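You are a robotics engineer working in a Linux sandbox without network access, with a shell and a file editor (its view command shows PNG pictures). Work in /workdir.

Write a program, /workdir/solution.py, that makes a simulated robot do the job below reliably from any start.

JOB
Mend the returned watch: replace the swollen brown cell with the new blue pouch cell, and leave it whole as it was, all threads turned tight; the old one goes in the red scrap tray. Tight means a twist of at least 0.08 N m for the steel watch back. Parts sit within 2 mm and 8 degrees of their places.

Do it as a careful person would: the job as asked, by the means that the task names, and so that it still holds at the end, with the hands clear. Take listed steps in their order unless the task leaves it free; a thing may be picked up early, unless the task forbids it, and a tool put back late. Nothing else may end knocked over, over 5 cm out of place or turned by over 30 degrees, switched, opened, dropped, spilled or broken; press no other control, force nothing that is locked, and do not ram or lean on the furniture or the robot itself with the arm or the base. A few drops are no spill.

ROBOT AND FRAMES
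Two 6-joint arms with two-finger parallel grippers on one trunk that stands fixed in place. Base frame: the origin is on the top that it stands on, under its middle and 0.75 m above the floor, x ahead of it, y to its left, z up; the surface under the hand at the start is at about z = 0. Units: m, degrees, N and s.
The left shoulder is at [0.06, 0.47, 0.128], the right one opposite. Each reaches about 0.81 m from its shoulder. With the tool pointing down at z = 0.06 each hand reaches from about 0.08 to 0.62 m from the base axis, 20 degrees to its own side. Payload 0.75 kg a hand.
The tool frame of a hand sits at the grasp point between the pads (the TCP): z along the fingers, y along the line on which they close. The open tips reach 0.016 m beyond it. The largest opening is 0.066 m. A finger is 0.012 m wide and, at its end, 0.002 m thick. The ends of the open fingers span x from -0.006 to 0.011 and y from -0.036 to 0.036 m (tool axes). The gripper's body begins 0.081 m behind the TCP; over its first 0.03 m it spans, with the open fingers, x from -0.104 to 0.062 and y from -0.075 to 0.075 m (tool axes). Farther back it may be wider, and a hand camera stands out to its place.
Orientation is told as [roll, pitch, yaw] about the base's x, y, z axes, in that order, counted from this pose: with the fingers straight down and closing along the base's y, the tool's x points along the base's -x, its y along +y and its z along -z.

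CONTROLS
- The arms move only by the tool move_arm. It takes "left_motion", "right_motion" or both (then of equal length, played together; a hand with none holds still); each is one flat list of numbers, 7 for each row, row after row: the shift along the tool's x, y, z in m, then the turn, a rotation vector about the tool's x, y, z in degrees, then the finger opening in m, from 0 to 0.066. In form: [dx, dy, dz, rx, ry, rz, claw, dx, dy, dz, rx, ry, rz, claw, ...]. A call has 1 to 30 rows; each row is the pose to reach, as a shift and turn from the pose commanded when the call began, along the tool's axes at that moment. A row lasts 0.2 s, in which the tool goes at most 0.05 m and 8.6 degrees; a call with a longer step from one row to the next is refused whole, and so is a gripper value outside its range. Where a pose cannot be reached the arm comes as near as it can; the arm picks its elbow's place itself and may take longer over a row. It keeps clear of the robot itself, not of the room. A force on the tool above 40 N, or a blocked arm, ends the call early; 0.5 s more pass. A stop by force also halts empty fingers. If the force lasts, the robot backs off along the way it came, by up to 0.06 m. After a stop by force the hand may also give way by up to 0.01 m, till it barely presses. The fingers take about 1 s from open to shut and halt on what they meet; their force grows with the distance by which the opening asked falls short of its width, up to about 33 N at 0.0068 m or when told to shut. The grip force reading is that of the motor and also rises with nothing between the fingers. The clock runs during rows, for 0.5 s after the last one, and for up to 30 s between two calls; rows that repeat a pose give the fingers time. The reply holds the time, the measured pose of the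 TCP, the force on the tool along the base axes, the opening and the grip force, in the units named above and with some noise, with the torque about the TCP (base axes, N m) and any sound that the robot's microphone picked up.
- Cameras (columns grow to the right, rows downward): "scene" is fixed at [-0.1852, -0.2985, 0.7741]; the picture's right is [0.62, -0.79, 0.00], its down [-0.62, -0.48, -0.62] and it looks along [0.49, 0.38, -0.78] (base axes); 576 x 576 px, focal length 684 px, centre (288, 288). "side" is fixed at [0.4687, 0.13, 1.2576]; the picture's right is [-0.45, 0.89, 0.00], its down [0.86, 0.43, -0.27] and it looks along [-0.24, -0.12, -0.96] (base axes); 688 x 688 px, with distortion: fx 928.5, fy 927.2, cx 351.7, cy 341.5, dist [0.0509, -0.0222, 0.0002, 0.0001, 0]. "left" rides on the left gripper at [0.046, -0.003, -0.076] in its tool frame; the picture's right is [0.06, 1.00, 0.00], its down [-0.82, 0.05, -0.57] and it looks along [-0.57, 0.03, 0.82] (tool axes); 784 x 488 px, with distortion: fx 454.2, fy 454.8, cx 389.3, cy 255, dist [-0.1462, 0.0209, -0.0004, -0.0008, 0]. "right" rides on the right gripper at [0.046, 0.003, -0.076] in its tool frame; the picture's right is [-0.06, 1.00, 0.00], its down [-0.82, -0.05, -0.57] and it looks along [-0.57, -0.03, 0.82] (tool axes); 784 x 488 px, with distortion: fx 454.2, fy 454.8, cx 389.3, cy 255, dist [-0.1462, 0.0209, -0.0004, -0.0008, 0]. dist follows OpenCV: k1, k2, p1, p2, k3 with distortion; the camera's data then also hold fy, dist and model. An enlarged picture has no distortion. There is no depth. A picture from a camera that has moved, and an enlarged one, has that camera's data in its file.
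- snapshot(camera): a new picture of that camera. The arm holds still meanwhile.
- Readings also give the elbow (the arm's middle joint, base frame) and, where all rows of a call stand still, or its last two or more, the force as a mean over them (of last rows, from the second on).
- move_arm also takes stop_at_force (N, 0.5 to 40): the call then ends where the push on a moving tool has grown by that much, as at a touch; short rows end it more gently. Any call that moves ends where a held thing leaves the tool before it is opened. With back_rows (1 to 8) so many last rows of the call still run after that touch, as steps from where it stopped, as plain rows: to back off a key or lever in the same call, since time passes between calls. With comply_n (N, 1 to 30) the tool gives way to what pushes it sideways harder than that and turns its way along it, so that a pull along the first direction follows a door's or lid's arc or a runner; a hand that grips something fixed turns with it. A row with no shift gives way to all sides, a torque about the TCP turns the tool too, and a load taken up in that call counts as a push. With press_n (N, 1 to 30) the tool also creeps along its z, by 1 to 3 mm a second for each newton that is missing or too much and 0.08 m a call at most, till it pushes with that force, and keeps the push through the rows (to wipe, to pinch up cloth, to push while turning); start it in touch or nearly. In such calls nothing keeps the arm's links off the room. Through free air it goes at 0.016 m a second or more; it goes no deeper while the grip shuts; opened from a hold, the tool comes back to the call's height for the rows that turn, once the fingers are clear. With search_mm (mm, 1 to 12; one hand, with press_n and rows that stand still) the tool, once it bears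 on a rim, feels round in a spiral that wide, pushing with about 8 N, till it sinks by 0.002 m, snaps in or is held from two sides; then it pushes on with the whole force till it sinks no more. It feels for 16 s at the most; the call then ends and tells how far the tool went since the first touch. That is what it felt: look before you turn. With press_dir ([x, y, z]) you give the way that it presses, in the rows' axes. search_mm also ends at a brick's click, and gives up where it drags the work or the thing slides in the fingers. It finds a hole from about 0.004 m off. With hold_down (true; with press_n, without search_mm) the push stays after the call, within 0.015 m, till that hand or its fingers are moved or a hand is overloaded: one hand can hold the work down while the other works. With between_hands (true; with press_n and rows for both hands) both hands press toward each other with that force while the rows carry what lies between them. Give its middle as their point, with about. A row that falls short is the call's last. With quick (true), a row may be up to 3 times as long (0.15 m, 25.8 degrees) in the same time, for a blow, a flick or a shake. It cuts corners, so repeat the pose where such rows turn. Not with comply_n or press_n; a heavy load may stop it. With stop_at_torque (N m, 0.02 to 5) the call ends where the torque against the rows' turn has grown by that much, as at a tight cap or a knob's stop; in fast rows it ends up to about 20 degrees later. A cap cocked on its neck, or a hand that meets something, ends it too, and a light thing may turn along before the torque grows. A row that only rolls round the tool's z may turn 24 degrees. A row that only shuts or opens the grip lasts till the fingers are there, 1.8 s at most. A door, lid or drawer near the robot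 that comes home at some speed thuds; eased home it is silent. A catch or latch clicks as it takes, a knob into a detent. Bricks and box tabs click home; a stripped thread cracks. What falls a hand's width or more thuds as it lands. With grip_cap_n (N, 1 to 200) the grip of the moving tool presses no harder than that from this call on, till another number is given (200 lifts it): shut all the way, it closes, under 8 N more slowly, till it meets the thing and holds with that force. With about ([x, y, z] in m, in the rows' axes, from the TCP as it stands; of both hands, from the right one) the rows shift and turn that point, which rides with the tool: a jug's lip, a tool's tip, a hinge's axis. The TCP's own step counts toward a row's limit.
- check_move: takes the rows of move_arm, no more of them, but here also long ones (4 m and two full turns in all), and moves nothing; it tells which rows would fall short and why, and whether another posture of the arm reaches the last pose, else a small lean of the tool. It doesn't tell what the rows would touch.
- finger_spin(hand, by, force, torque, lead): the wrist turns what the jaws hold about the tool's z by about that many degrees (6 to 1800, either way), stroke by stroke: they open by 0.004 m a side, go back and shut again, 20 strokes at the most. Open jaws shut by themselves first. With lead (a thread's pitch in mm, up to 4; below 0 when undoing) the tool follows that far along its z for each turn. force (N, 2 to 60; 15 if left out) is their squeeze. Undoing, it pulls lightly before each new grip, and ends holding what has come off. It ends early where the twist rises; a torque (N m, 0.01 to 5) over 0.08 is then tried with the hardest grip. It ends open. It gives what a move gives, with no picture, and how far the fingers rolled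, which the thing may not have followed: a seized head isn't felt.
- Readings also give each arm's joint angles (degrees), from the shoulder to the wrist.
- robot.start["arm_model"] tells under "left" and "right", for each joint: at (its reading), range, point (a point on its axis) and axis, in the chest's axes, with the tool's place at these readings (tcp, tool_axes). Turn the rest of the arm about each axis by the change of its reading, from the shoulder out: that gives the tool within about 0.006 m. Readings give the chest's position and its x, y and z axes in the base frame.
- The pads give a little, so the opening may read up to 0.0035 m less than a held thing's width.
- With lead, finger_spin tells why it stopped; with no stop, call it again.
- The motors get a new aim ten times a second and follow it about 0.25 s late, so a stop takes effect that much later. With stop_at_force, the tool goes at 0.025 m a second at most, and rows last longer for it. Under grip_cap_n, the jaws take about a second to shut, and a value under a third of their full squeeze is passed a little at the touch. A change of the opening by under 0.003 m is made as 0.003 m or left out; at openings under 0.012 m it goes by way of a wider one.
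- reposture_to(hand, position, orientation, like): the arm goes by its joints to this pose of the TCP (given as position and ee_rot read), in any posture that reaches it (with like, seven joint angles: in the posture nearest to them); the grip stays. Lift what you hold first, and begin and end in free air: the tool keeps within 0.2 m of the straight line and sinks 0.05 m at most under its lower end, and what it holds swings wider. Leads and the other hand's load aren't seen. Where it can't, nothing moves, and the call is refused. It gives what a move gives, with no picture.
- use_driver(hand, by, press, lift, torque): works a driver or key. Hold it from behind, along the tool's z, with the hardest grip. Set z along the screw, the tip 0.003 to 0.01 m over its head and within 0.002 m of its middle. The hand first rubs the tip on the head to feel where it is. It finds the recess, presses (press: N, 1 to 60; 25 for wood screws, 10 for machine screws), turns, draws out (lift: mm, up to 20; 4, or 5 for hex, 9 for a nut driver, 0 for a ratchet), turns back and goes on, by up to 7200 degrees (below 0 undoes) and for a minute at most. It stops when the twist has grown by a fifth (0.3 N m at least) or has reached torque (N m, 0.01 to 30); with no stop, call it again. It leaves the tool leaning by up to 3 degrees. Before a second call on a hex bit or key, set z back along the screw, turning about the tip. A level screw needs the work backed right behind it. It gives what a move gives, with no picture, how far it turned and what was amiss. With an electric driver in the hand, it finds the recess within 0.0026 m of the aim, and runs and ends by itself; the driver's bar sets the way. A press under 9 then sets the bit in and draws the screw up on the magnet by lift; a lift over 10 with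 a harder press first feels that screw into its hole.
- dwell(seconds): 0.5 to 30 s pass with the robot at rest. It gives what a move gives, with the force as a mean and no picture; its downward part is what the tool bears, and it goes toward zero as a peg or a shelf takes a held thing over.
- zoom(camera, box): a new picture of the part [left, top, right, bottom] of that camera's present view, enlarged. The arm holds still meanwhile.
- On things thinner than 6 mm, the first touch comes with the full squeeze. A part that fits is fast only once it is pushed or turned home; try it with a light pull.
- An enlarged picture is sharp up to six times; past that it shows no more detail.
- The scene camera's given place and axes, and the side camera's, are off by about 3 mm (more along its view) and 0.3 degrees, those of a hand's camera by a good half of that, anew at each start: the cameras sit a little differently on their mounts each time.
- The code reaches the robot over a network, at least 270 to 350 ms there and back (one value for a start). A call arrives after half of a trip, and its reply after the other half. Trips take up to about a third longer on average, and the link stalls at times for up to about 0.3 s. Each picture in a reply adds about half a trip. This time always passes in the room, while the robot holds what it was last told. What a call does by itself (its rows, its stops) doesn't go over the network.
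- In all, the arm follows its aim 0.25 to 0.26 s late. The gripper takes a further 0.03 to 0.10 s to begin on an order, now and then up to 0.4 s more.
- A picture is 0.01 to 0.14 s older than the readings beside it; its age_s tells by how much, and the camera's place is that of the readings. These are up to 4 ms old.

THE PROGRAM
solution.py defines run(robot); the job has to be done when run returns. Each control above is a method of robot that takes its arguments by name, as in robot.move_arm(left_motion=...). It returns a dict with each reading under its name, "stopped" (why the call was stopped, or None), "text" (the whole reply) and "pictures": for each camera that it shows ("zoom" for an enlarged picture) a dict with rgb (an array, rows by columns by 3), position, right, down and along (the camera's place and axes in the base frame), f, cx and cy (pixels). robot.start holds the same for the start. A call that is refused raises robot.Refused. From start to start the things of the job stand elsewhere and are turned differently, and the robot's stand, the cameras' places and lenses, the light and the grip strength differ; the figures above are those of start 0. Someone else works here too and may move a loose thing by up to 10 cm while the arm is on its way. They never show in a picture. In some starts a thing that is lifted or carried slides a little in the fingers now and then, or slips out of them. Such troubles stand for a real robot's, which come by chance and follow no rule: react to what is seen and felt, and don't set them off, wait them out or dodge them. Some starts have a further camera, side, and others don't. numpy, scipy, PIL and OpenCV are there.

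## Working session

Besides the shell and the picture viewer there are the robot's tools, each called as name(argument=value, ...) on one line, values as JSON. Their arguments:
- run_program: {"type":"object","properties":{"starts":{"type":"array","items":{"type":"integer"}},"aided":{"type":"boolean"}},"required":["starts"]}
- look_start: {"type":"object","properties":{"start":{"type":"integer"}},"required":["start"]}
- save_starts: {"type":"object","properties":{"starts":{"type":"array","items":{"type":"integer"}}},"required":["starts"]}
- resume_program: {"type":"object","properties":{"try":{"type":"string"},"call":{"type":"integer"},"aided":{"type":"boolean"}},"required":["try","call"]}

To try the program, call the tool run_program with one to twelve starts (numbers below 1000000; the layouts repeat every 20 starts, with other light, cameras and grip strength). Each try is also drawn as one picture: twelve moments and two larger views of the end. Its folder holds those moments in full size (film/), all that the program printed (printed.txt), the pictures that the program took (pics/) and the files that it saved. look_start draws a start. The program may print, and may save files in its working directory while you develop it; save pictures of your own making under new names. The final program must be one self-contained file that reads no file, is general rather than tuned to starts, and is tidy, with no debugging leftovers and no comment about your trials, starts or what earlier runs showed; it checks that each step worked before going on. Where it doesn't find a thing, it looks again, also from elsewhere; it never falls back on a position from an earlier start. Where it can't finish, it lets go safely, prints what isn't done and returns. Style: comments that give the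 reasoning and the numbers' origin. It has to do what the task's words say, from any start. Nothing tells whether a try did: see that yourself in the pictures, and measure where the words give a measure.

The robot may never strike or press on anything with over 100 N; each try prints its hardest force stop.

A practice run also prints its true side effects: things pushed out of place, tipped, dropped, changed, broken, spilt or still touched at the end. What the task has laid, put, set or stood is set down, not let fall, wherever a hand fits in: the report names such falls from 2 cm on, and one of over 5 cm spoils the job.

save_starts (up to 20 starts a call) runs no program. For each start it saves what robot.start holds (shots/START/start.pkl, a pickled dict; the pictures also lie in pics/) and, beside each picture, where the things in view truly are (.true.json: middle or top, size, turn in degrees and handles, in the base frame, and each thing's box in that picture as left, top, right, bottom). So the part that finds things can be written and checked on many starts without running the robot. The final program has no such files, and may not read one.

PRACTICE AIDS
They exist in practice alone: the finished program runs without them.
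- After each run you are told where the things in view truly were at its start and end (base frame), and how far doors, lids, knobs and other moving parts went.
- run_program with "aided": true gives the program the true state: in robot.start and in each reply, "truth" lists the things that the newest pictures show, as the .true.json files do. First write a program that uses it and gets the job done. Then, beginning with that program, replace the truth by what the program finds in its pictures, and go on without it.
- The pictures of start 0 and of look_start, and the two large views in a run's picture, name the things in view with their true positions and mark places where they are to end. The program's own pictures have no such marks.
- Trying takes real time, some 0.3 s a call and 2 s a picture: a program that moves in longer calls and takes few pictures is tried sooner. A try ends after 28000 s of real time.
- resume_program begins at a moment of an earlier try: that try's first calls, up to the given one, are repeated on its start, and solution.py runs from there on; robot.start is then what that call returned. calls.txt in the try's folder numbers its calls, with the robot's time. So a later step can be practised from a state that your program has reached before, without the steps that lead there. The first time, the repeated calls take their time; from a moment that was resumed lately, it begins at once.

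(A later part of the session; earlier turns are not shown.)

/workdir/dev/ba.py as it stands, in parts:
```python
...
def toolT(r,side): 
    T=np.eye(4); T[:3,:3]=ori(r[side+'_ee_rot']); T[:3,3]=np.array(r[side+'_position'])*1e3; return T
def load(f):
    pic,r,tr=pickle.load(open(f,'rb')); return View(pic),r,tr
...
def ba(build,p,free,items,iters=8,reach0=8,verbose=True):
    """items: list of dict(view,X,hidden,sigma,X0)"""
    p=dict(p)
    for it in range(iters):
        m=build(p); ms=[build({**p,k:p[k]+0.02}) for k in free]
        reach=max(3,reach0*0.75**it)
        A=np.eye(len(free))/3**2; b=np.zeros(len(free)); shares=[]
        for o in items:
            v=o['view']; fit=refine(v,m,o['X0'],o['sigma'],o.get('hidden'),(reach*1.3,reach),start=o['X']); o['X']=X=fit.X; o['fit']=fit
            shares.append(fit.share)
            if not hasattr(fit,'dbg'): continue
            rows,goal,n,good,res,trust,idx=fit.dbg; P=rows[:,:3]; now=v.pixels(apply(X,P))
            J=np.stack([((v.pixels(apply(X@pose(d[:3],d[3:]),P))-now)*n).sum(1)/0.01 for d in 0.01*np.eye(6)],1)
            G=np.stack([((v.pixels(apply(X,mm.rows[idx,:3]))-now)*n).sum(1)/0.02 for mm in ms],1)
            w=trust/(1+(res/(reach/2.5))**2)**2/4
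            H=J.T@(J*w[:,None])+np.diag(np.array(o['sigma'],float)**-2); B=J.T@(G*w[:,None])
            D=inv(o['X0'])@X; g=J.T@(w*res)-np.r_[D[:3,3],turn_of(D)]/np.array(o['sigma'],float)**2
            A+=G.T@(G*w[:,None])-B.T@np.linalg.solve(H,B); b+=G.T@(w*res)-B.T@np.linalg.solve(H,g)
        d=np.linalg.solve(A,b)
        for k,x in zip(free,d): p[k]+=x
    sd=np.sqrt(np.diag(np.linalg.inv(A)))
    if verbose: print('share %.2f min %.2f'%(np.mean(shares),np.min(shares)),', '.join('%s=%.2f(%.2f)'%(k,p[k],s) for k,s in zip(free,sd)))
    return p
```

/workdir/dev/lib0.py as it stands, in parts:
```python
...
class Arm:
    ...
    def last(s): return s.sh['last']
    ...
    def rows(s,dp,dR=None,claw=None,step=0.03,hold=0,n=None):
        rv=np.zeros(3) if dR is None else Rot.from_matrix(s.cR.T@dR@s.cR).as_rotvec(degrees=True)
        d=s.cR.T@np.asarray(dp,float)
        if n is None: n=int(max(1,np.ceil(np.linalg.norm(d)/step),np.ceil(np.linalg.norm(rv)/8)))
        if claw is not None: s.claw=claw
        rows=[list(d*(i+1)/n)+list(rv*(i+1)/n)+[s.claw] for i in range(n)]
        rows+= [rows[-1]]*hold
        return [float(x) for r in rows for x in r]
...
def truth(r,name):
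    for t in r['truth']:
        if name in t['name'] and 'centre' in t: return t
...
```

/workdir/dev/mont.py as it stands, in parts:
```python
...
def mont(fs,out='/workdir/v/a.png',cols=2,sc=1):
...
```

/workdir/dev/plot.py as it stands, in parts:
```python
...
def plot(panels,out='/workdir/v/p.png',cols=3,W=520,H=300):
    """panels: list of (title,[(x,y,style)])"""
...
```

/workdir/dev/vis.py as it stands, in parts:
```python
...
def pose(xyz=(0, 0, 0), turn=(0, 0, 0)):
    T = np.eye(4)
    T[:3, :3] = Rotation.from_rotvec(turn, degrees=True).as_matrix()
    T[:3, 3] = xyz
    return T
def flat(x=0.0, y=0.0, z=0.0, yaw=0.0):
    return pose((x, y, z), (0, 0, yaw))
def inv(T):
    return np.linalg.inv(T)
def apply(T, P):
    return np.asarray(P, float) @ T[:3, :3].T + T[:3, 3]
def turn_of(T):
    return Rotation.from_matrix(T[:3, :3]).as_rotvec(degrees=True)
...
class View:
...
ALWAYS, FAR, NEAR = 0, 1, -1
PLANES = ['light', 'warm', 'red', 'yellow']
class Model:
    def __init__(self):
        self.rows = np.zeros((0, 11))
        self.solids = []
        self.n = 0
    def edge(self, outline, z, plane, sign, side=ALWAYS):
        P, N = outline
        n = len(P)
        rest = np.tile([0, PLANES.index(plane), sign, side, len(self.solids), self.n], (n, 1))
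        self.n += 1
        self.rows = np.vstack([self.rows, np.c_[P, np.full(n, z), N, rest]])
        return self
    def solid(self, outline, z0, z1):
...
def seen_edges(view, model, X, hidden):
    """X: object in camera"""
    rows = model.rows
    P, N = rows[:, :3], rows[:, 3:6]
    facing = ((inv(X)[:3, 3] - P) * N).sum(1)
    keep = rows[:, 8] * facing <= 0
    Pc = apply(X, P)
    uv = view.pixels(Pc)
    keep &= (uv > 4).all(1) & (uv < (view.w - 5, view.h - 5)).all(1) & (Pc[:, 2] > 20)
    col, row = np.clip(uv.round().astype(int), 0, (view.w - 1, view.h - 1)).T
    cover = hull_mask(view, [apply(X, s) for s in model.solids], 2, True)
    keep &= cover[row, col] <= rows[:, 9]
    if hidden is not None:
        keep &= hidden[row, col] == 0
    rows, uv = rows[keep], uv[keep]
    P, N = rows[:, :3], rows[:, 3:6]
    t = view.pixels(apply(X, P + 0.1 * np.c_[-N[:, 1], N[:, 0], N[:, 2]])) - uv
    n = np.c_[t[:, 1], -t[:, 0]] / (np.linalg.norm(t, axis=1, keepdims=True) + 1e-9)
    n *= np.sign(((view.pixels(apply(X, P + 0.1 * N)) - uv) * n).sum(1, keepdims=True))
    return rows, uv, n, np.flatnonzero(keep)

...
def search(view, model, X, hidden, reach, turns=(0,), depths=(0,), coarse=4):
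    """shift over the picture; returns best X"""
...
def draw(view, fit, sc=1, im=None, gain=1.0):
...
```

View /workdir/v/p.png

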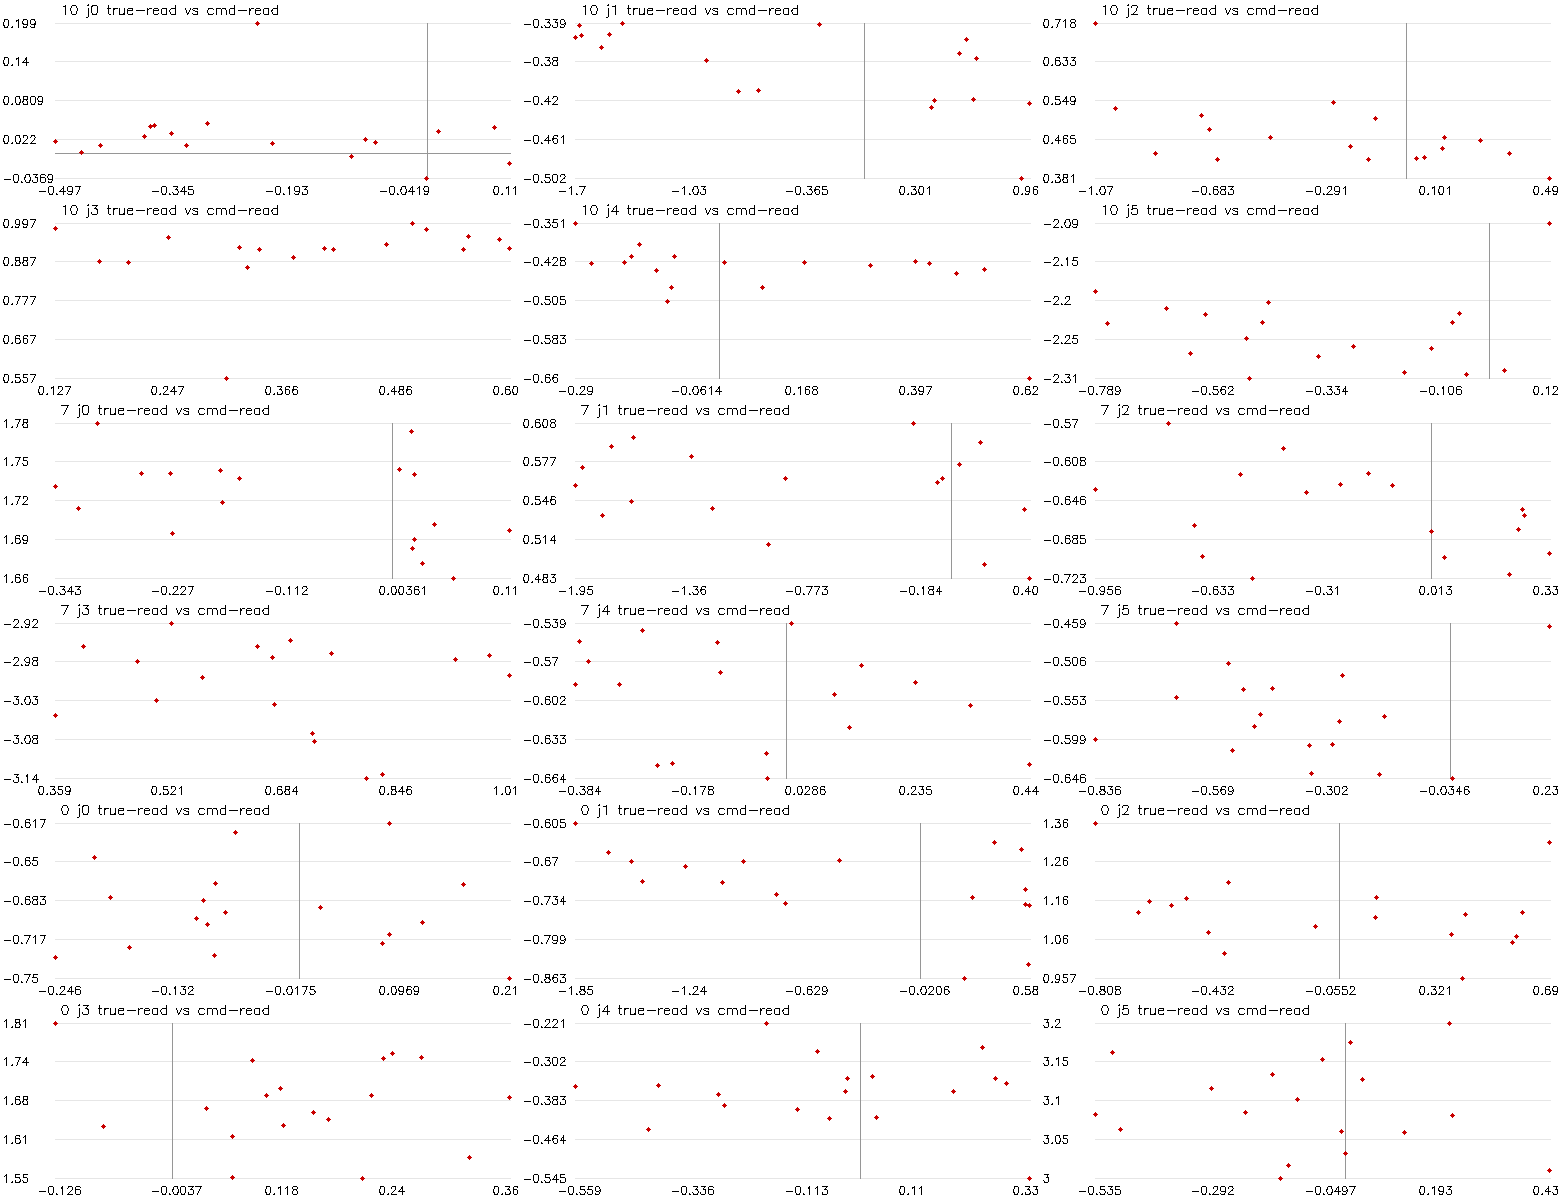

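View /workdir/v/a.png

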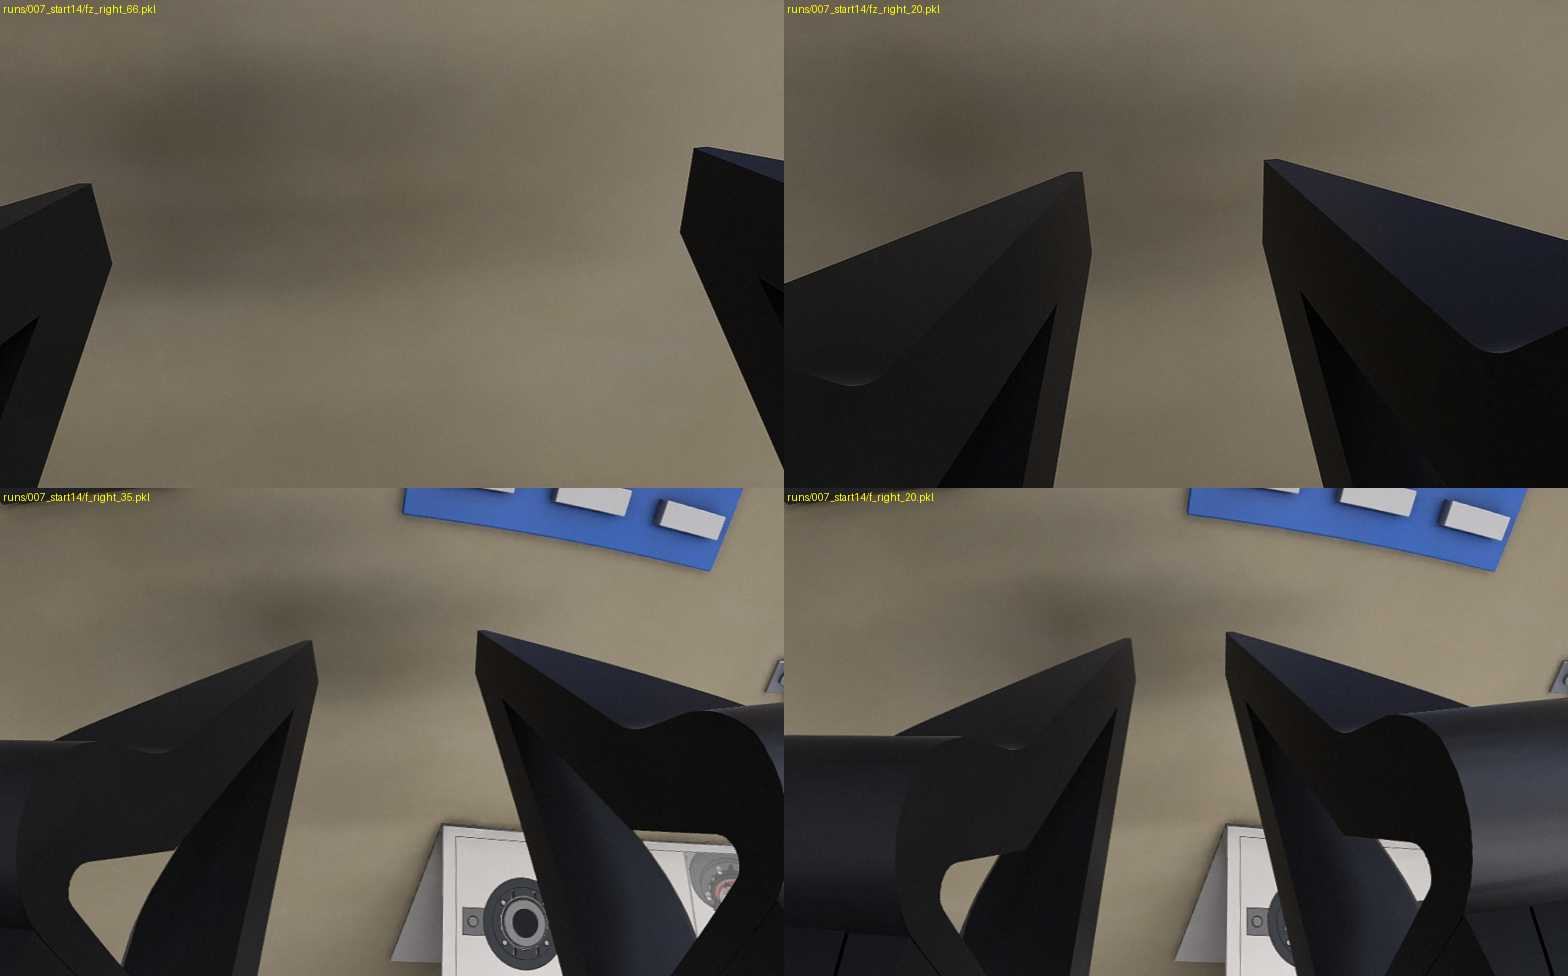

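```bash
cd /workdir/dev; python3 - <<'EOF'
s=open('vis.py').read()
s=s.replace("np.zeros((0, 11))","np.zeros((0, 14))")
s=s.replace("np.c_[P, np.full(n, z), N, rest]])\n        return self","""np.c_[P, np.full(n, z), N, rest, -N[:, 1], N[:, 0], np.zeros(n)]])
        return self
    def line(self, a, b, outward, n, plane, sign):
        a, b = np.array(a, float), np.array(b, float)
        P = a + np.linspace(0.08, 0.92, n)[:, None] * (b - a)
        rest = np.r_[outward, PLANES.index(plane), sign, ALWAYS, len(self.solids), self.n, (b - a) / np.linalg.norm(b - a)]
        self.n += 1
        self.rows = np.vstack([self.rows, np.c_[P, np.tile(rest, (n, 1))]])
        return self""")
s=s.replace("P + 0.1 * np.c_[-N[:, 1], N[:, 0], N[:, 2]]","P + 0.1 * rows[:, 11:14]")
open('vis.py','w').write(s)
s=open('ba.py').read()
s=s.replace("""        m=build(p); ms=[build({**p,k:p[k]+0.02}) for k in free]
""","""        cache={}
""").replace("""            v=o['view']; fit""","""            a=o.get('args',())
            if a not in cache: cache[a]=(build(p,*a),[build({**p,k:p[k]+0.02},*a) for k in free])
            m,ms=cache[a]
            v=o['view']; fit""")
open('ba.py','w').write(s)
EOF
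cat > t4.py <<'EOF'
from ba import *
np.set_printoptions(precision=2,suppress=True,linewidth=150)
def fingers(p,w):
    m=Model()
    for s in (1,-1):
        y=w/2+p['d']
        m.line((p['xa'],s*y,p['za']),(p['xb'],s*y,p['zb']),(0,-s,1),14,'light',-1)
        m.line((p['xb'],s*y,p['zb']),(p['xf'],s*(y+p['yf']),-9),(-1,-s,0),20,'light',-1)
        m.line((p['xo'],s*(y+p['yo']),15),(p['xp'],s*(y+p['yp']),-9),(1,0,1),20,'light',-1)
    return m
P0=dict(d=0,xa=6,za=16,xb=-6,zb=16,xf=-10,yf=0.8,xo=6.3,yo=2.3,xp=13,yp=12)
items=[]
def add(v,r,side):
    X0=inv(v.T)@toolT(r,side); w=round(r[side+'_grip_width']*1e3,1)
    items.append(dict(view=v,X=X0,X0=X0,sigma=[1.3,1.3,1.3,.2,.2,.2],args=(w,),side=side))
for side in ('right','left'):
    for w in (66,50,35,20):
        for z in ('f','fz'):
            v,r,tr=load(f'../runs/007_start14/{z}_{side}_{w}.pkl'); add(v,r,side)
for st in range(20):
    s0=pickle.load(open(f'../shots/{st}/start.pkl','rb'))
    for side in ('right','left'): add(View(s0['pictures'][side]),s0,side)
for o in items:
    o['X']=search(o['view'],fingers(P0,*o['args']),o['X0'],None,25,coarse=2)
p=ba(fingers,P0,[k for k in P0 if k!='d'],items,14,20)
for o in items[:16]: D=inv(o['X0'])@o['X']; print(o['args'],D[:3,3],turn_of(D),o['fit'].share,o['fit'].spread)
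D=np.array([np.r_[(inv(o['X0'])@o['X'])[:3,3],turn_of(inv(o['X0'])@o['X'])] for o in items[16:]]); print(D.mean(0),D.std(0))
print(np.array([o['fit'].share for o in items[16:]]))
mont([draw(o['view'],o['fit'],gain=1.4) for o in [items[4],items[5],items[18],items[21]]])
EOF
python3 t4.py
```

```text
share 0.99 min 0.94 xa=5.70(3.00), za=16.11(0.19), xb=-1.44(0.18), zb=16.20(0.19), xf=-10.70(0.27), yf=2.61(0.09), xo=8.05(0.28), yo=4.91(0.80), xp=12.85(0.29), yp=15.38(0.85)
(66.1,) [ 1.78  1.64 -1.83] [-0.03 -0.01 -0.  ] 1.0 [0.07 0.09 0.2  0.17 0.19 0.11]
(66.1,) [ 1.85  1.53 -1.81] [-0.04  0.01  0.04] 1.0 [0.06 0.07 0.12 0.15 0.19 0.13]
(50.2,) [ 1.64  1.64 -1.48] [-0.05 -0.    0.04] 1.0 [0.09 0.08 0.25 0.17 0.19 0.12]
(50.2,) [ 1.65  1.53 -1.26] [-0.08  0.    0.03] 1.0 [0.05 0.06 0.14 0.15 0.18 0.1 ]
(35.0,) [ 1.49  1.87 -2.08] [-0.04  0.01  0.02] 1.0 [0.12 0.07 0.34 0.17 0.19 0.14]
(35.0,) [ 1.5   1.87 -2.02] [-0.08  0.    0.01] 1.0 [0.06 0.05 0.18 0.15 0.16 0.11]
(20.1,) [ 1.18  1.84 -0.89] [-0.02  0.   -0.01] 1.0 [0.2  0.06 0.56 0.17 0.19 0.16]
(20.1,) [ 1.19  1.85 -0.85] [-0.06 -0.01 -0.02] 1.0 [0.11 0.04 0.33 0.15 0.17 0.13]
(66.1,) [0.69 3.57 0.24] [-0.09  0.01  0.11] 1.0 [0.08 0.09 0.2  0.17 0.19 0.11]
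(66.1,) [0.7  3.61 0.47] [-0.1   0.03  0.13] 1.0 [0.06 0.07 0.12 0.15 0.19 0.12]
(50.2,) [0.47 3.57 0.45] [-0.05  0.    0.06] 1.0 [0.09 0.08 0.25 0.17 0.19 0.13]
(50.2,) [0.47 3.62 0.64] [-0.07  0.01  0.08] 1.0 [0.05 0.05 0.14 0.15 0.18 0.1 ]
(35.0,) [0.39 3.45 0.12] [-0.02  0.01  0.01] 1.0 [0.12 0.07 0.35 0.17 0.19 0.14]
(35.0,) [0.37 3.48 0.42] [-0.04  0.01  0.03] 1.0 [0.07 0.05 0.19 0.15 0.16 0.11]
(20.1,) [-0.03  3.45  0.64] [-0.02 -0.01 -0.01] 1.0 [0.21 0.07 0.57 0.17 0.19 0.16]
(20.1,) [-0.15  3.5   1.18] [-0.04 -0.02 -0.01] 1.0 [0.12 0.05 0.33 0.15 0.17 0.14]
[-0.38  0.21  0.2   0.   -0.   -0.01] [1.76 1.33 2.01 0.05 0.01 0.09]
[1.   1.   0.99 1.   0.99 1.   0.99 1.   0.99 0.99 1.   1.   1.   1.   0.96 1.   0.99 0.96 1.   1.   0.97 0.94 1.   0.97 1.   0.97 1.   1.   1.
 1.   0.96 1.   0.94 0.98 0.96 0.99 1.   1.   1.   0.99]
```

View /workdir/v/a.png

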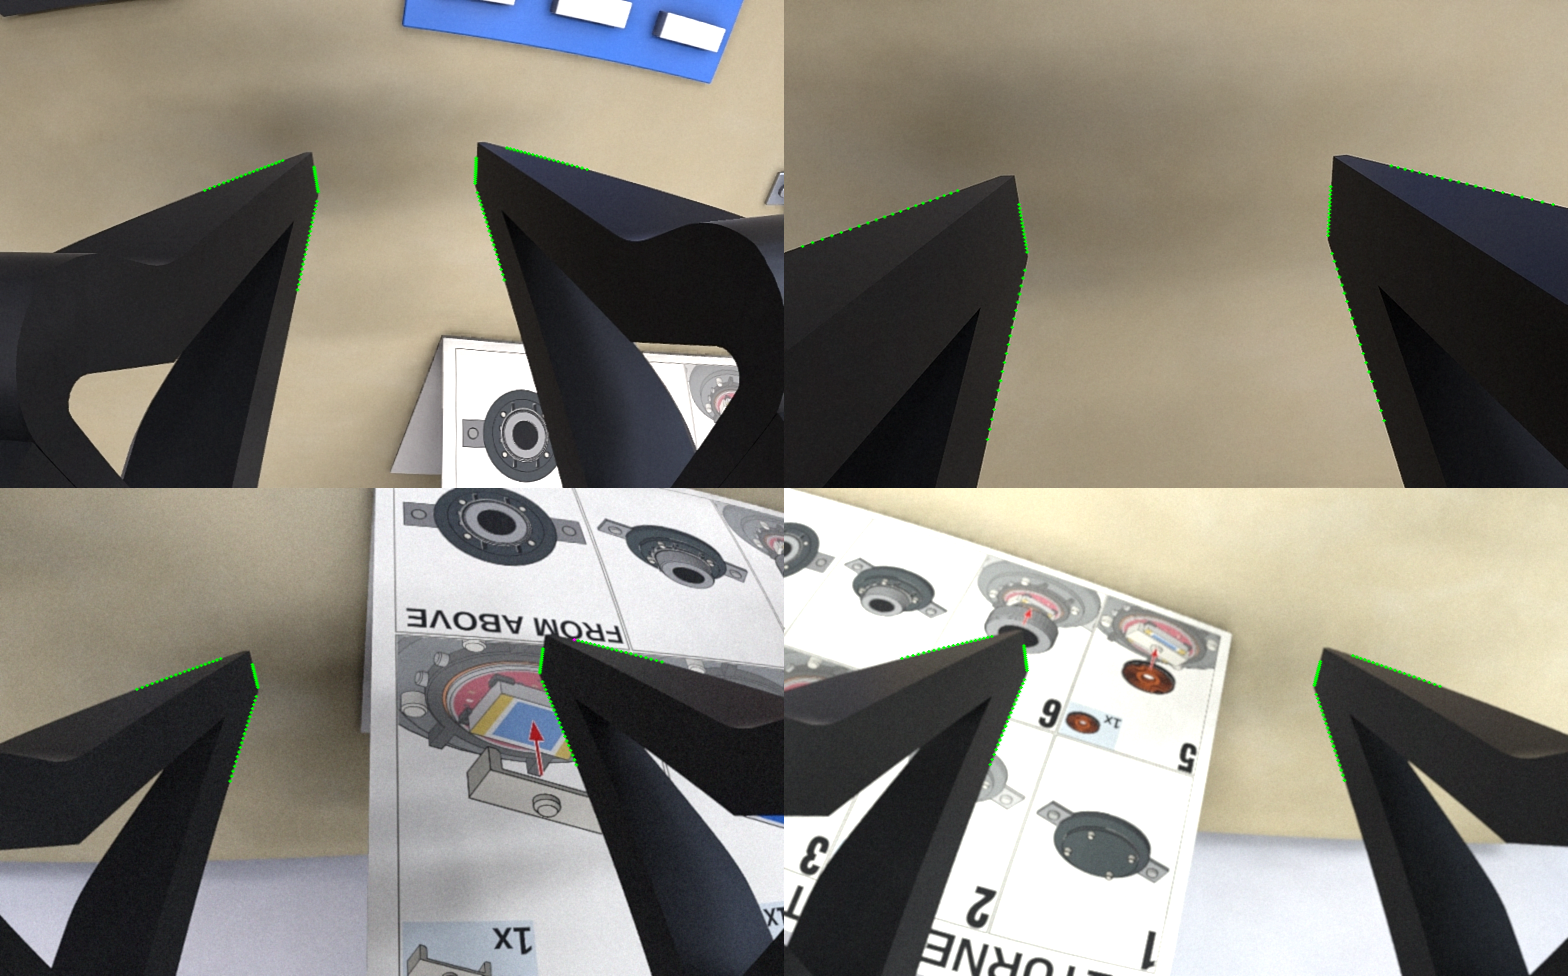

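```bash
cd /workdir/dev; cat > t4b.py <<'EOF'
from ba import *
np.set_printoptions(precision=2,suppress=True,linewidth=150)
def fingers(p,w,key):
    m=Model()
    for s in (1,-1):
        y=w/2+p['d']
        m.line((p['xa']-1,s*y,p['za']),(p['xb'],s*y,p['zb']),(0,-s,1),14,'light',-1)
        m.line((p['xb'],s*y,p['zb']),(p['xf'],s*(y+p['yf']),-14),(-1,-s,0),20,'light',-1)
        m.line((p['xo'],s*(y+2.2),p['zo']),(p['xp'],s*(y+p['yp']),-14),(1,0,1),20,'light',-1)
        m.line((p['xa'],s*(y+0.3),p['za']),(p['xa'],s*(y+1.5),p['za']),(1,0,1),3,'light',-1)
    if key: m.rows[:,:3]=apply(pose([p[key+k] for k in 'xyz'],[p[key+k] for k in 'abc']),m.rows[:,:3])
    return m
P0=dict(d=0,xa=10,za=16.1,xb=-1.4,zb=16.2,xf=-12.5,yf=3.1,xo=9,zo=16,xp=13.8,yp=17.5)
P0.update({s+k:0 for s in 'rl' for k in 'xyzabc'}); P0.update(rx=1.7,ry=1.6,rz=-1.7,lx=.6,ly=3.5,lz=.3)
items=[]
def add(v,r,side,key):
    X0=inv(v.T)@toolT(r,side); w=round(r[side+'_grip_width']*1e3,1)
    if key:
        s0=pickle.load(open(f'../shots/14/start.pkl','rb')); X0=inv(View(s0['pictures'][side]).T)@toolT(s0,side); w=round(w)
    items.append(dict(view=v,X=X0,X0=X0,sigma=[1.6,1.6,1.6,.17,.17,.17] if not key else [.01,.03,.01,.001,.001,.001],args=(w if key else 66,key),side=side))
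for side in ('right','left'):
    for w in (66,50,35,20,8):
        for z in ('f','fz'):
            v,r,tr=load(f'../runs/007_start14/{z}_{side}_{w}.pkl'); add(v,r,side,side[0]); print(r[side+'_grip_width'],end=' ')
for st in range(20):
    s0=pickle.load(open(f'../shots/{st}/start.pkl','rb'))
    for side in ('right','left'): add(View(s0['pictures'][side]),s0,side,'')
for o in items[20:]:
    o['X']=search(o['view'],fingers(P0,*o['args']),o['X0'],None,25,coarse=2)
p=ba(fingers,P0,[k for k in P0 if k[0] not in 'rl' or k[1] in 'xyzc'],items,14,10)
print([np.std(o['fit'].dbg[4]).round(2) for o in items[:20]])
D=np.array([np.r_[(inv(o['X0'])@o['X'])[:3,3],turn_of(inv(o['X0'])@o['X'])] for o in items[20:]]); print(D.mean(0),D.std(0))
EOF
python3 t4b.py
```

```text
0.0661 0.0661 0.0502 0.0502 0.035 0.035 0.0201 0.0201 0.008 0.008 0.0661 0.0661 0.0502 0.0502 0.035 0.035 0.0201 0.0201 0.008 0.008 share 0.99 min 0.92 d=-0.10(0.02), xa=8.29(0.25), za=16.09(0.27), xb=-1.71(0.25), zb=16.20(0.26), xf=-12.55(0.28), yf=3.01(0.06), xo=8.17(0.34), zo=15.97(0.76), xp=14.16(0.27), yp=15.24(0.32), rx=2.32(0.25), ry=1.75(0.02), rz=-2.59(0.26), rc=0.07(0.03), lx=1.46(0.25), ly=3.41(0.02), lz=-0.21(0.26), lc=0.21(0.04)
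[np.float64(0.16), np.float64(0.31), np.float64(0.16), np.float64(0.29), np.float64(0.16), np.float64(0.31), np.float64(0.21), np.float64(0.37), np.float64(0.22), np.float64(0.43), np.float64(0.13), np.float64(0.26), np.float64(0.1), np.float64(0.21), np.float64(0.12), np.float64(0.22), np.float64(0.18), np.float64(0.3), np.float64(0.22), np.float64(0.37)]
[ 0.    0.21 -0.    0.   -0.   -0.  ] [1.74 1.33 2.06 0.05 0.01 0.09]
```

```bash
cd /workdir/dev; cat > arm.py <<'EOF'
from vis import *
DOWN = pose(turn=(0, 180, 0))
JOINTS = [0, 1, 3, 4, 5, 6]

def between(A, B, s):
    T = pose(turn=s * turn_of(B @ inv(A))) @ A
    T[:3, 3] = A[:3, 3] + s * (B[:3, 3] - A[:3, 3])
    return T
def gap(A, B):
    """from A to B"""
    return np.r_[B[:3, 3] - A[:3, 3], turn_of(B @ inv(A))]

class Chain:
    def __init__(self, model, chest):
        self.q0 = np.array(model['at'])[JOINTS]
        self.points = 1e3 * (np.array(model['point'])[JOINTS] + chest)
        axes = np.array(model['axis'])[JOINTS]
        self.axes = axes / np.linalg.norm(axes, axis=1, keepdims=True)
        self.tool = pose(1e3 * (np.array(model['tcp']) + chest))
        self.tool[:3, :3] = Rotation.from_matrix(np.array(model['tool_axes']).T).as_matrix()
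    def forward(self, q):
        turns = Rotation.from_rotvec(self.axes * (q - self.q0)[:, None], degrees=True).as_matrix()
        T, points, axes = np.eye(4), [], []
        for R, p, a in zip(turns, self.points, self.axes):
            points.append(apply(T, p))
            axes.append(T[:3, :3] @ a)
            T = T @ np.block([[R, (p - R @ p)[:, None]], [np.zeros((1, 3)), 1]])
        T = T @ self.tool
        return T, np.vstack([np.radians(np.cross(axes, T[:3, 3] - np.array(points))).T, np.array(axes).T])
    def inverse(self, T, q):
        q = np.array(q, float)
        for _ in range(40):
            now, J = self.forward(q)
            e = gap(now, T)
            if np.abs(e).max() < 1e-3:
                break
            d = np.linalg.solve(J.T @ J + 1e-4 * np.eye(6), J.T @ e)
            q += d * min(1, 20 / np.abs(d).max())
        return q

class Arm:
    def __init__(self, link, side):
        self.link, self.side = link, side
        start = link.robot.start
        self.chain = Chain(start['arm_model'][side], start['chest position'])
        self.aim = self.reading()
        self.claw = 66.0
        self.band = np.array([[0, .2], [-.6, 1.15], [-.15, .55], [.3, .15], [0, .15], [0, .2]])
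        self.doubt = np.array([np.diag([.4, d / 5]) ** 2 for d in self.band[:, 1]])
        self.log = []
    def value(self, name):
        return self.link.last[self.side + '_' + name]
    def reading(self):
        T = pose(1e3 * np.array(self.value('position')))
        T[:3, :3] = Rotation.from_euler('xyz', self.value('ee_rot'), degrees=True).as_matrix() @ DOWN[:3, :3]
        return T
    def joints(self):
        return self.chain.inverse(self.reading(), np.array(self.value('joint angles'))[JOINTS])
    def send(self, aims, claw=None, **options):
        if claw is not None:
            self.claw = claw
        rows = []
        for T in aims:
            D = inv(self.aim) @ T
            rows += [*(D[:3, 3] / 1e3), *turn_of(D), self.claw / 1e3]
        reply = self.link.call('move_arm', **{self.side + '_motion': [float(v) for v in rows]}, **options)
        self.aim = pose(aims[-1][:3, 3], turn_of(aims[-1]))
        return reply
    def learn(self, before, way):
        q = self.joints()
        lead = self.chain.inverse(self.aim, q) - q
        for j in range(6):
            centre, half = self.band[j]
            self.doubt[j, 0, 0] += 0.04 ** 2 + (0.01 * np.abs(q - before).max()) ** 2
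            moved = q[j] - before[j]
            side = np.sign(lead[j] - centre)
            if way[j] * moved > 0.2 + 0.1 * half:
                side = way[j]
            elif abs(lead[j] - centre) < half:
                continue
            h = np.array([1, side])
            gain = self.doubt[j] @ h / (h @ self.doubt[j] @ h + 0.15 ** 2)
            self.band[j] += gain * (lead[j] - h @ self.band[j])
            self.doubt[j] -= np.outer(gain, h @ self.doubt[j])
        return q, lead
    def shift(self, dq, speed=15.0, hold=2, tag='', **options):
        q = self.joints()
        way = np.where(np.abs(dq) > 0.03, np.sign(dq), 0)
        lead = self.band[:, 0] + way * self.band[:, 1]
        e = gap(self.chain.forward(q)[0], self.chain.forward(q + dq)[0])
        n = int(max(1, np.ceil(np.linalg.norm(e[:3]) / (0.2 * speed)), np.ceil(np.linalg.norm(e[3:]) / 6)))
        aims = [self.chain.forward(q + lead + dq * s)[0] for s in np.linspace(0 if n > 1 else 1, 1, n + (n > 1))]
        self.send(aims + aims[-1:] * hold, **options)
        q1, l1 = self.learn(q, way)
        self.log.append((tag, q, dq, lead, q1, l1, self.band.copy()))
    def plan(self, goal, tol):
        q = self.joints()
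        now, J = self.chain.forward(q)
        e = gap(now, goal)
        if np.linalg.norm(e[:3]) > 6 or np.linalg.norm(e[3:]) > 3:
            return self.chain.inverse(goal, q) - q
        best = None
        for still in ((), (1,), (2,), (1, 2)):
            free = [j for j in range(6) if j not in still]
            A = J[:, free] / tol[:, None]
            dq = np.zeros(6)
            dq[free] = np.linalg.lstsq(A, e / tol, rcond=None)[0]
            cost = (((e - J @ dq) / tol) ** 2).sum() + 0.5 * (1 not in still) + 0.2 * (2 not in still)
            if best is None or cost < best[0]:
                best = (cost, dq)
        return best[1]
    def settle(self, goal, tol=(0.3, 0.3, 0.6, 1.0, 1.0, 0.7), tries=10, speed=15.0, tag=''):
        tol = np.array(tol)
        for k in range(tries):
            e = gap(self.reading(), goal)
            if (np.abs(e) <= tol).all():
                break
            self.shift(self.plan(goal, tol), speed, tag=tag + str(k))
        return k, gap(self.reading(), goal)

class Link:
    def __init__(self, robot):
        self.robot, self.last = robot, robot.start
    def call(self, name, **args):
        reply = getattr(self.robot, name)(**args)
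        if 'clock' in reply:
            self.last = reply
        return reply
EOF
cd ..; cat > solution.py <<'EOF'
import sys,pickle; sys.path.insert(0,'/workdir/dev')
from arm import *; from lib0 import truth
np.set_printoptions(precision=1,suppress=True,linewidth=150)
def run(robot):
    link=Link(robot); R=Arm(link,'right'); L=Arm(link,'left')
    w=np.array(truth(robot.start,'case')['centre'])*1e3; rest=np.array(truth(robot.start,'rest')['centre'])*1e3
    rng=np.random.default_rng(0)
    L.shift(L.plan(flat(250,300,220)@DOWN,np.ones(6)),150)
    out=[]
    for i in range(10):
        c=(w if i%2==0 else rest)[:2]+rng.normal(size=2)*10; yaw=rng.choice([0,60,90])
        R.shift(R.plan(flat(*c,130,yaw)@DOWN,np.ones(6)),150,tag='far')
        R.shift(R.plan(flat(*c,90,yaw)@DOWN,np.ones(6)),50,tag='down')
        for z,t in ((80,'a'),(75,'b'),(72,'c')):
            G=flat(*c,z,yaw)@DOWN; n0=len(R.log)
            k,e=R.settle(G,tag=t)
            out.append((t,k,e,[gap(R.chain.forward(l[4])[0],G) for l in R.log[n0:]]))
    pickle.dump((R.log,out),open('log.pkl','wb'))
EOF
cat > dev/an4.py <<'EOF'
import sys,glob,pickle,numpy as np; sys.path.insert(0,'dev')
from plot import plot
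np.set_printoptions(precision=2,suppress=True,linewidth=170)
P=[]; LL=[]
for f in sorted(glob.glob(f'runs/{sys.argv[1]}_*/log.pkl')):
    log,out=pickle.load(open(f,'rb')); LL+=log
    print(f,'iters',[o[1] for o in out]); print(' band',log[-1][-1].T.ravel())
    for t in 'abc': print(t,'first rms',np.sqrt(np.mean([o[3][0]**2 for o in out if o[0]==t and o[3]],0)),'final',np.sqrt(np.mean([o[2]**2 for o in out if o[0]==t],0)))
dq=np.array([l[2] for l in LL if l[0] not in('far','down')]); got=np.array([l[4]-l[1] for l in LL if l[0] not in('far','down')])
plot([(f'j{j} got vs want',[(np.clip(dq[:,j],-1.5,1.5),np.clip(got[:,j],-1.5,1.5)),([-1,1],[-1,1],'-')]) for j in range(6)],H=400)
EOF
```

```text
(no output)
```

run_program(starts=[3,8], aided=true)

```text
start 3: the program ran to its end; ended at 270 s after 148 calls; force stops 0; side effects: none; picture: runs/008_start3/film.png
truly, at the start (base frame, m): blue pouch cell middle [0.129, -0.184, 0.015], turned -88.0 degrees; round watch case middle [0.22, -0.07, 0.019], turned -90.0 degrees; steel watch back middle [0.22, -0.07, 0.026], turned -90.0 degrees; red scrap tray top [0.118, 0.124, 0.004], turned -94.0 degrees; repair leaflet middle [0.41, -0.163, 0.133], turned -89.0 degrees; red scrap tray middle [0.118, 0.124, 0.013], turned -94.0 degrees; small blue parts rest middle [0.153, -0.24, 0.006], turned -88.0 degrees
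truly, at the end (base frame, m): blue pouch cell middle [0.129, -0.184, 0.015], turned -88.0 degrees; round watch case middle [0.22, -0.07, 0.019], turned -90.0 degrees; steel watch back middle [0.22, -0.07, 0.026], turned -90.0 degrees; red scrap tray top [0.118, 0.124, 0.004], turned -94.0 degrees; small blue parts rest middle [0.153, -0.24, 0.006], turned -88.0 degrees; repair leaflet middle [0.41, -0.163, 0.133], turned -89.0 degrees; red scrap tray middle [0.118, 0.124, 0.013], turned -94.0 degrees

start 8: the program ran to its end; ended at 265 s after 153 calls; force stops 0; side effects: none; picture: runs/008_start8/film.png
truly, at the start (base frame, m): blue pouch cell middle [0.172, -0.149, 0.015], turned -82.0 degrees; round watch case middle [0.17, 0.03, 0.019], turned -90.0 degrees; steel watch back middle [0.17, 0.03, 0.026], turned -90.0 degrees; red scrap tray top [0.076, 0.24, 0.004], turned -111.0 degrees; repair leaflet middle [0.43, 0.034, 0.133], turned -101.0 degrees; small blue parts rest middle [0.201, -0.201, 0.006], turned -82.0 degrees; red scrap tray middle [0.076, 0.24, 0.013], turned -111.0 degrees
truly, at the end (base frame, m): blue pouch cell middle [0.172, -0.149, 0.015], turned -82.0 degrees; round watch case middle [0.17, 0.03, 0.019], turned -90.0 degrees; steel watch back middle [0.17, 0.03, 0.026], turned -90.0 degrees; red scrap tray top [0.076, 0.24, 0.004], turned -111.0 degrees; small blue parts rest middle [0.201, -0.201, 0.006], turned -82.0 degrees; red scrap tray middle [0.076, 0.24, 0.013], turned -111.0 degrees; repair leaflet middle [0.43, 0.034, 0.133], turned -101.0 degrees
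```

```bash
cd /workdir; python3 dev/an4.py 008
```

```text
runs/008_start3/log.pkl iters [7, 6, 3, 3, 3, 9, 1, 1, 4, 5, 2, 6, 9, 9, 2, 2, 1, 3, 1, 1, 3, 3, 7, 1, 1, 7, 2, 2, 9, 9]
 band [-0.22  0.16 -0.18  0.58  0.1  -0.51  0.15  0.76  0.34  0.14  0.17  0.12]
a first rms [0.52 0.34 0.65 0.22 0.14 0.16] final [0.21 0.34 0.37 0.25 0.19 0.18]
b first rms [0.6  0.46 0.73 0.27 0.21 0.15] final [0.34 0.44 0.33 0.34 0.23 0.23]
c first rms [0.53 0.39 0.81 0.36 0.18 0.12] final [0.24 0.26 0.31 0.32 0.17 0.16]
runs/008_start8/log.pkl iters [1, 1, 8, 3, 4, 3, 3, 1, 6, 8, 1, 9, 3, 2, 2, 5, 4, 2, 9, 3, 9, 1, 6, 8, 9, 1, 9, 2, 1, 3]
 band [-0.15  0.26 -0.17  0.11  0.1  -0.11  0.2   0.95  0.36  0.14  0.16  0.19]
a first rms [0.51 0.69 1.18 0.17 0.24 0.15] final [0.24 0.4  1.2  0.28 0.15 0.12]
b first rms [0.7  0.72 1.29 0.33 0.19 0.14] final [0.17 0.18 0.36 0.25 0.17 0.14]
c first rms [0.38 0.54 0.86 0.26 0.18 0.14] final [0.17 0.33 0.41 0.37 0.16 0.12]
```

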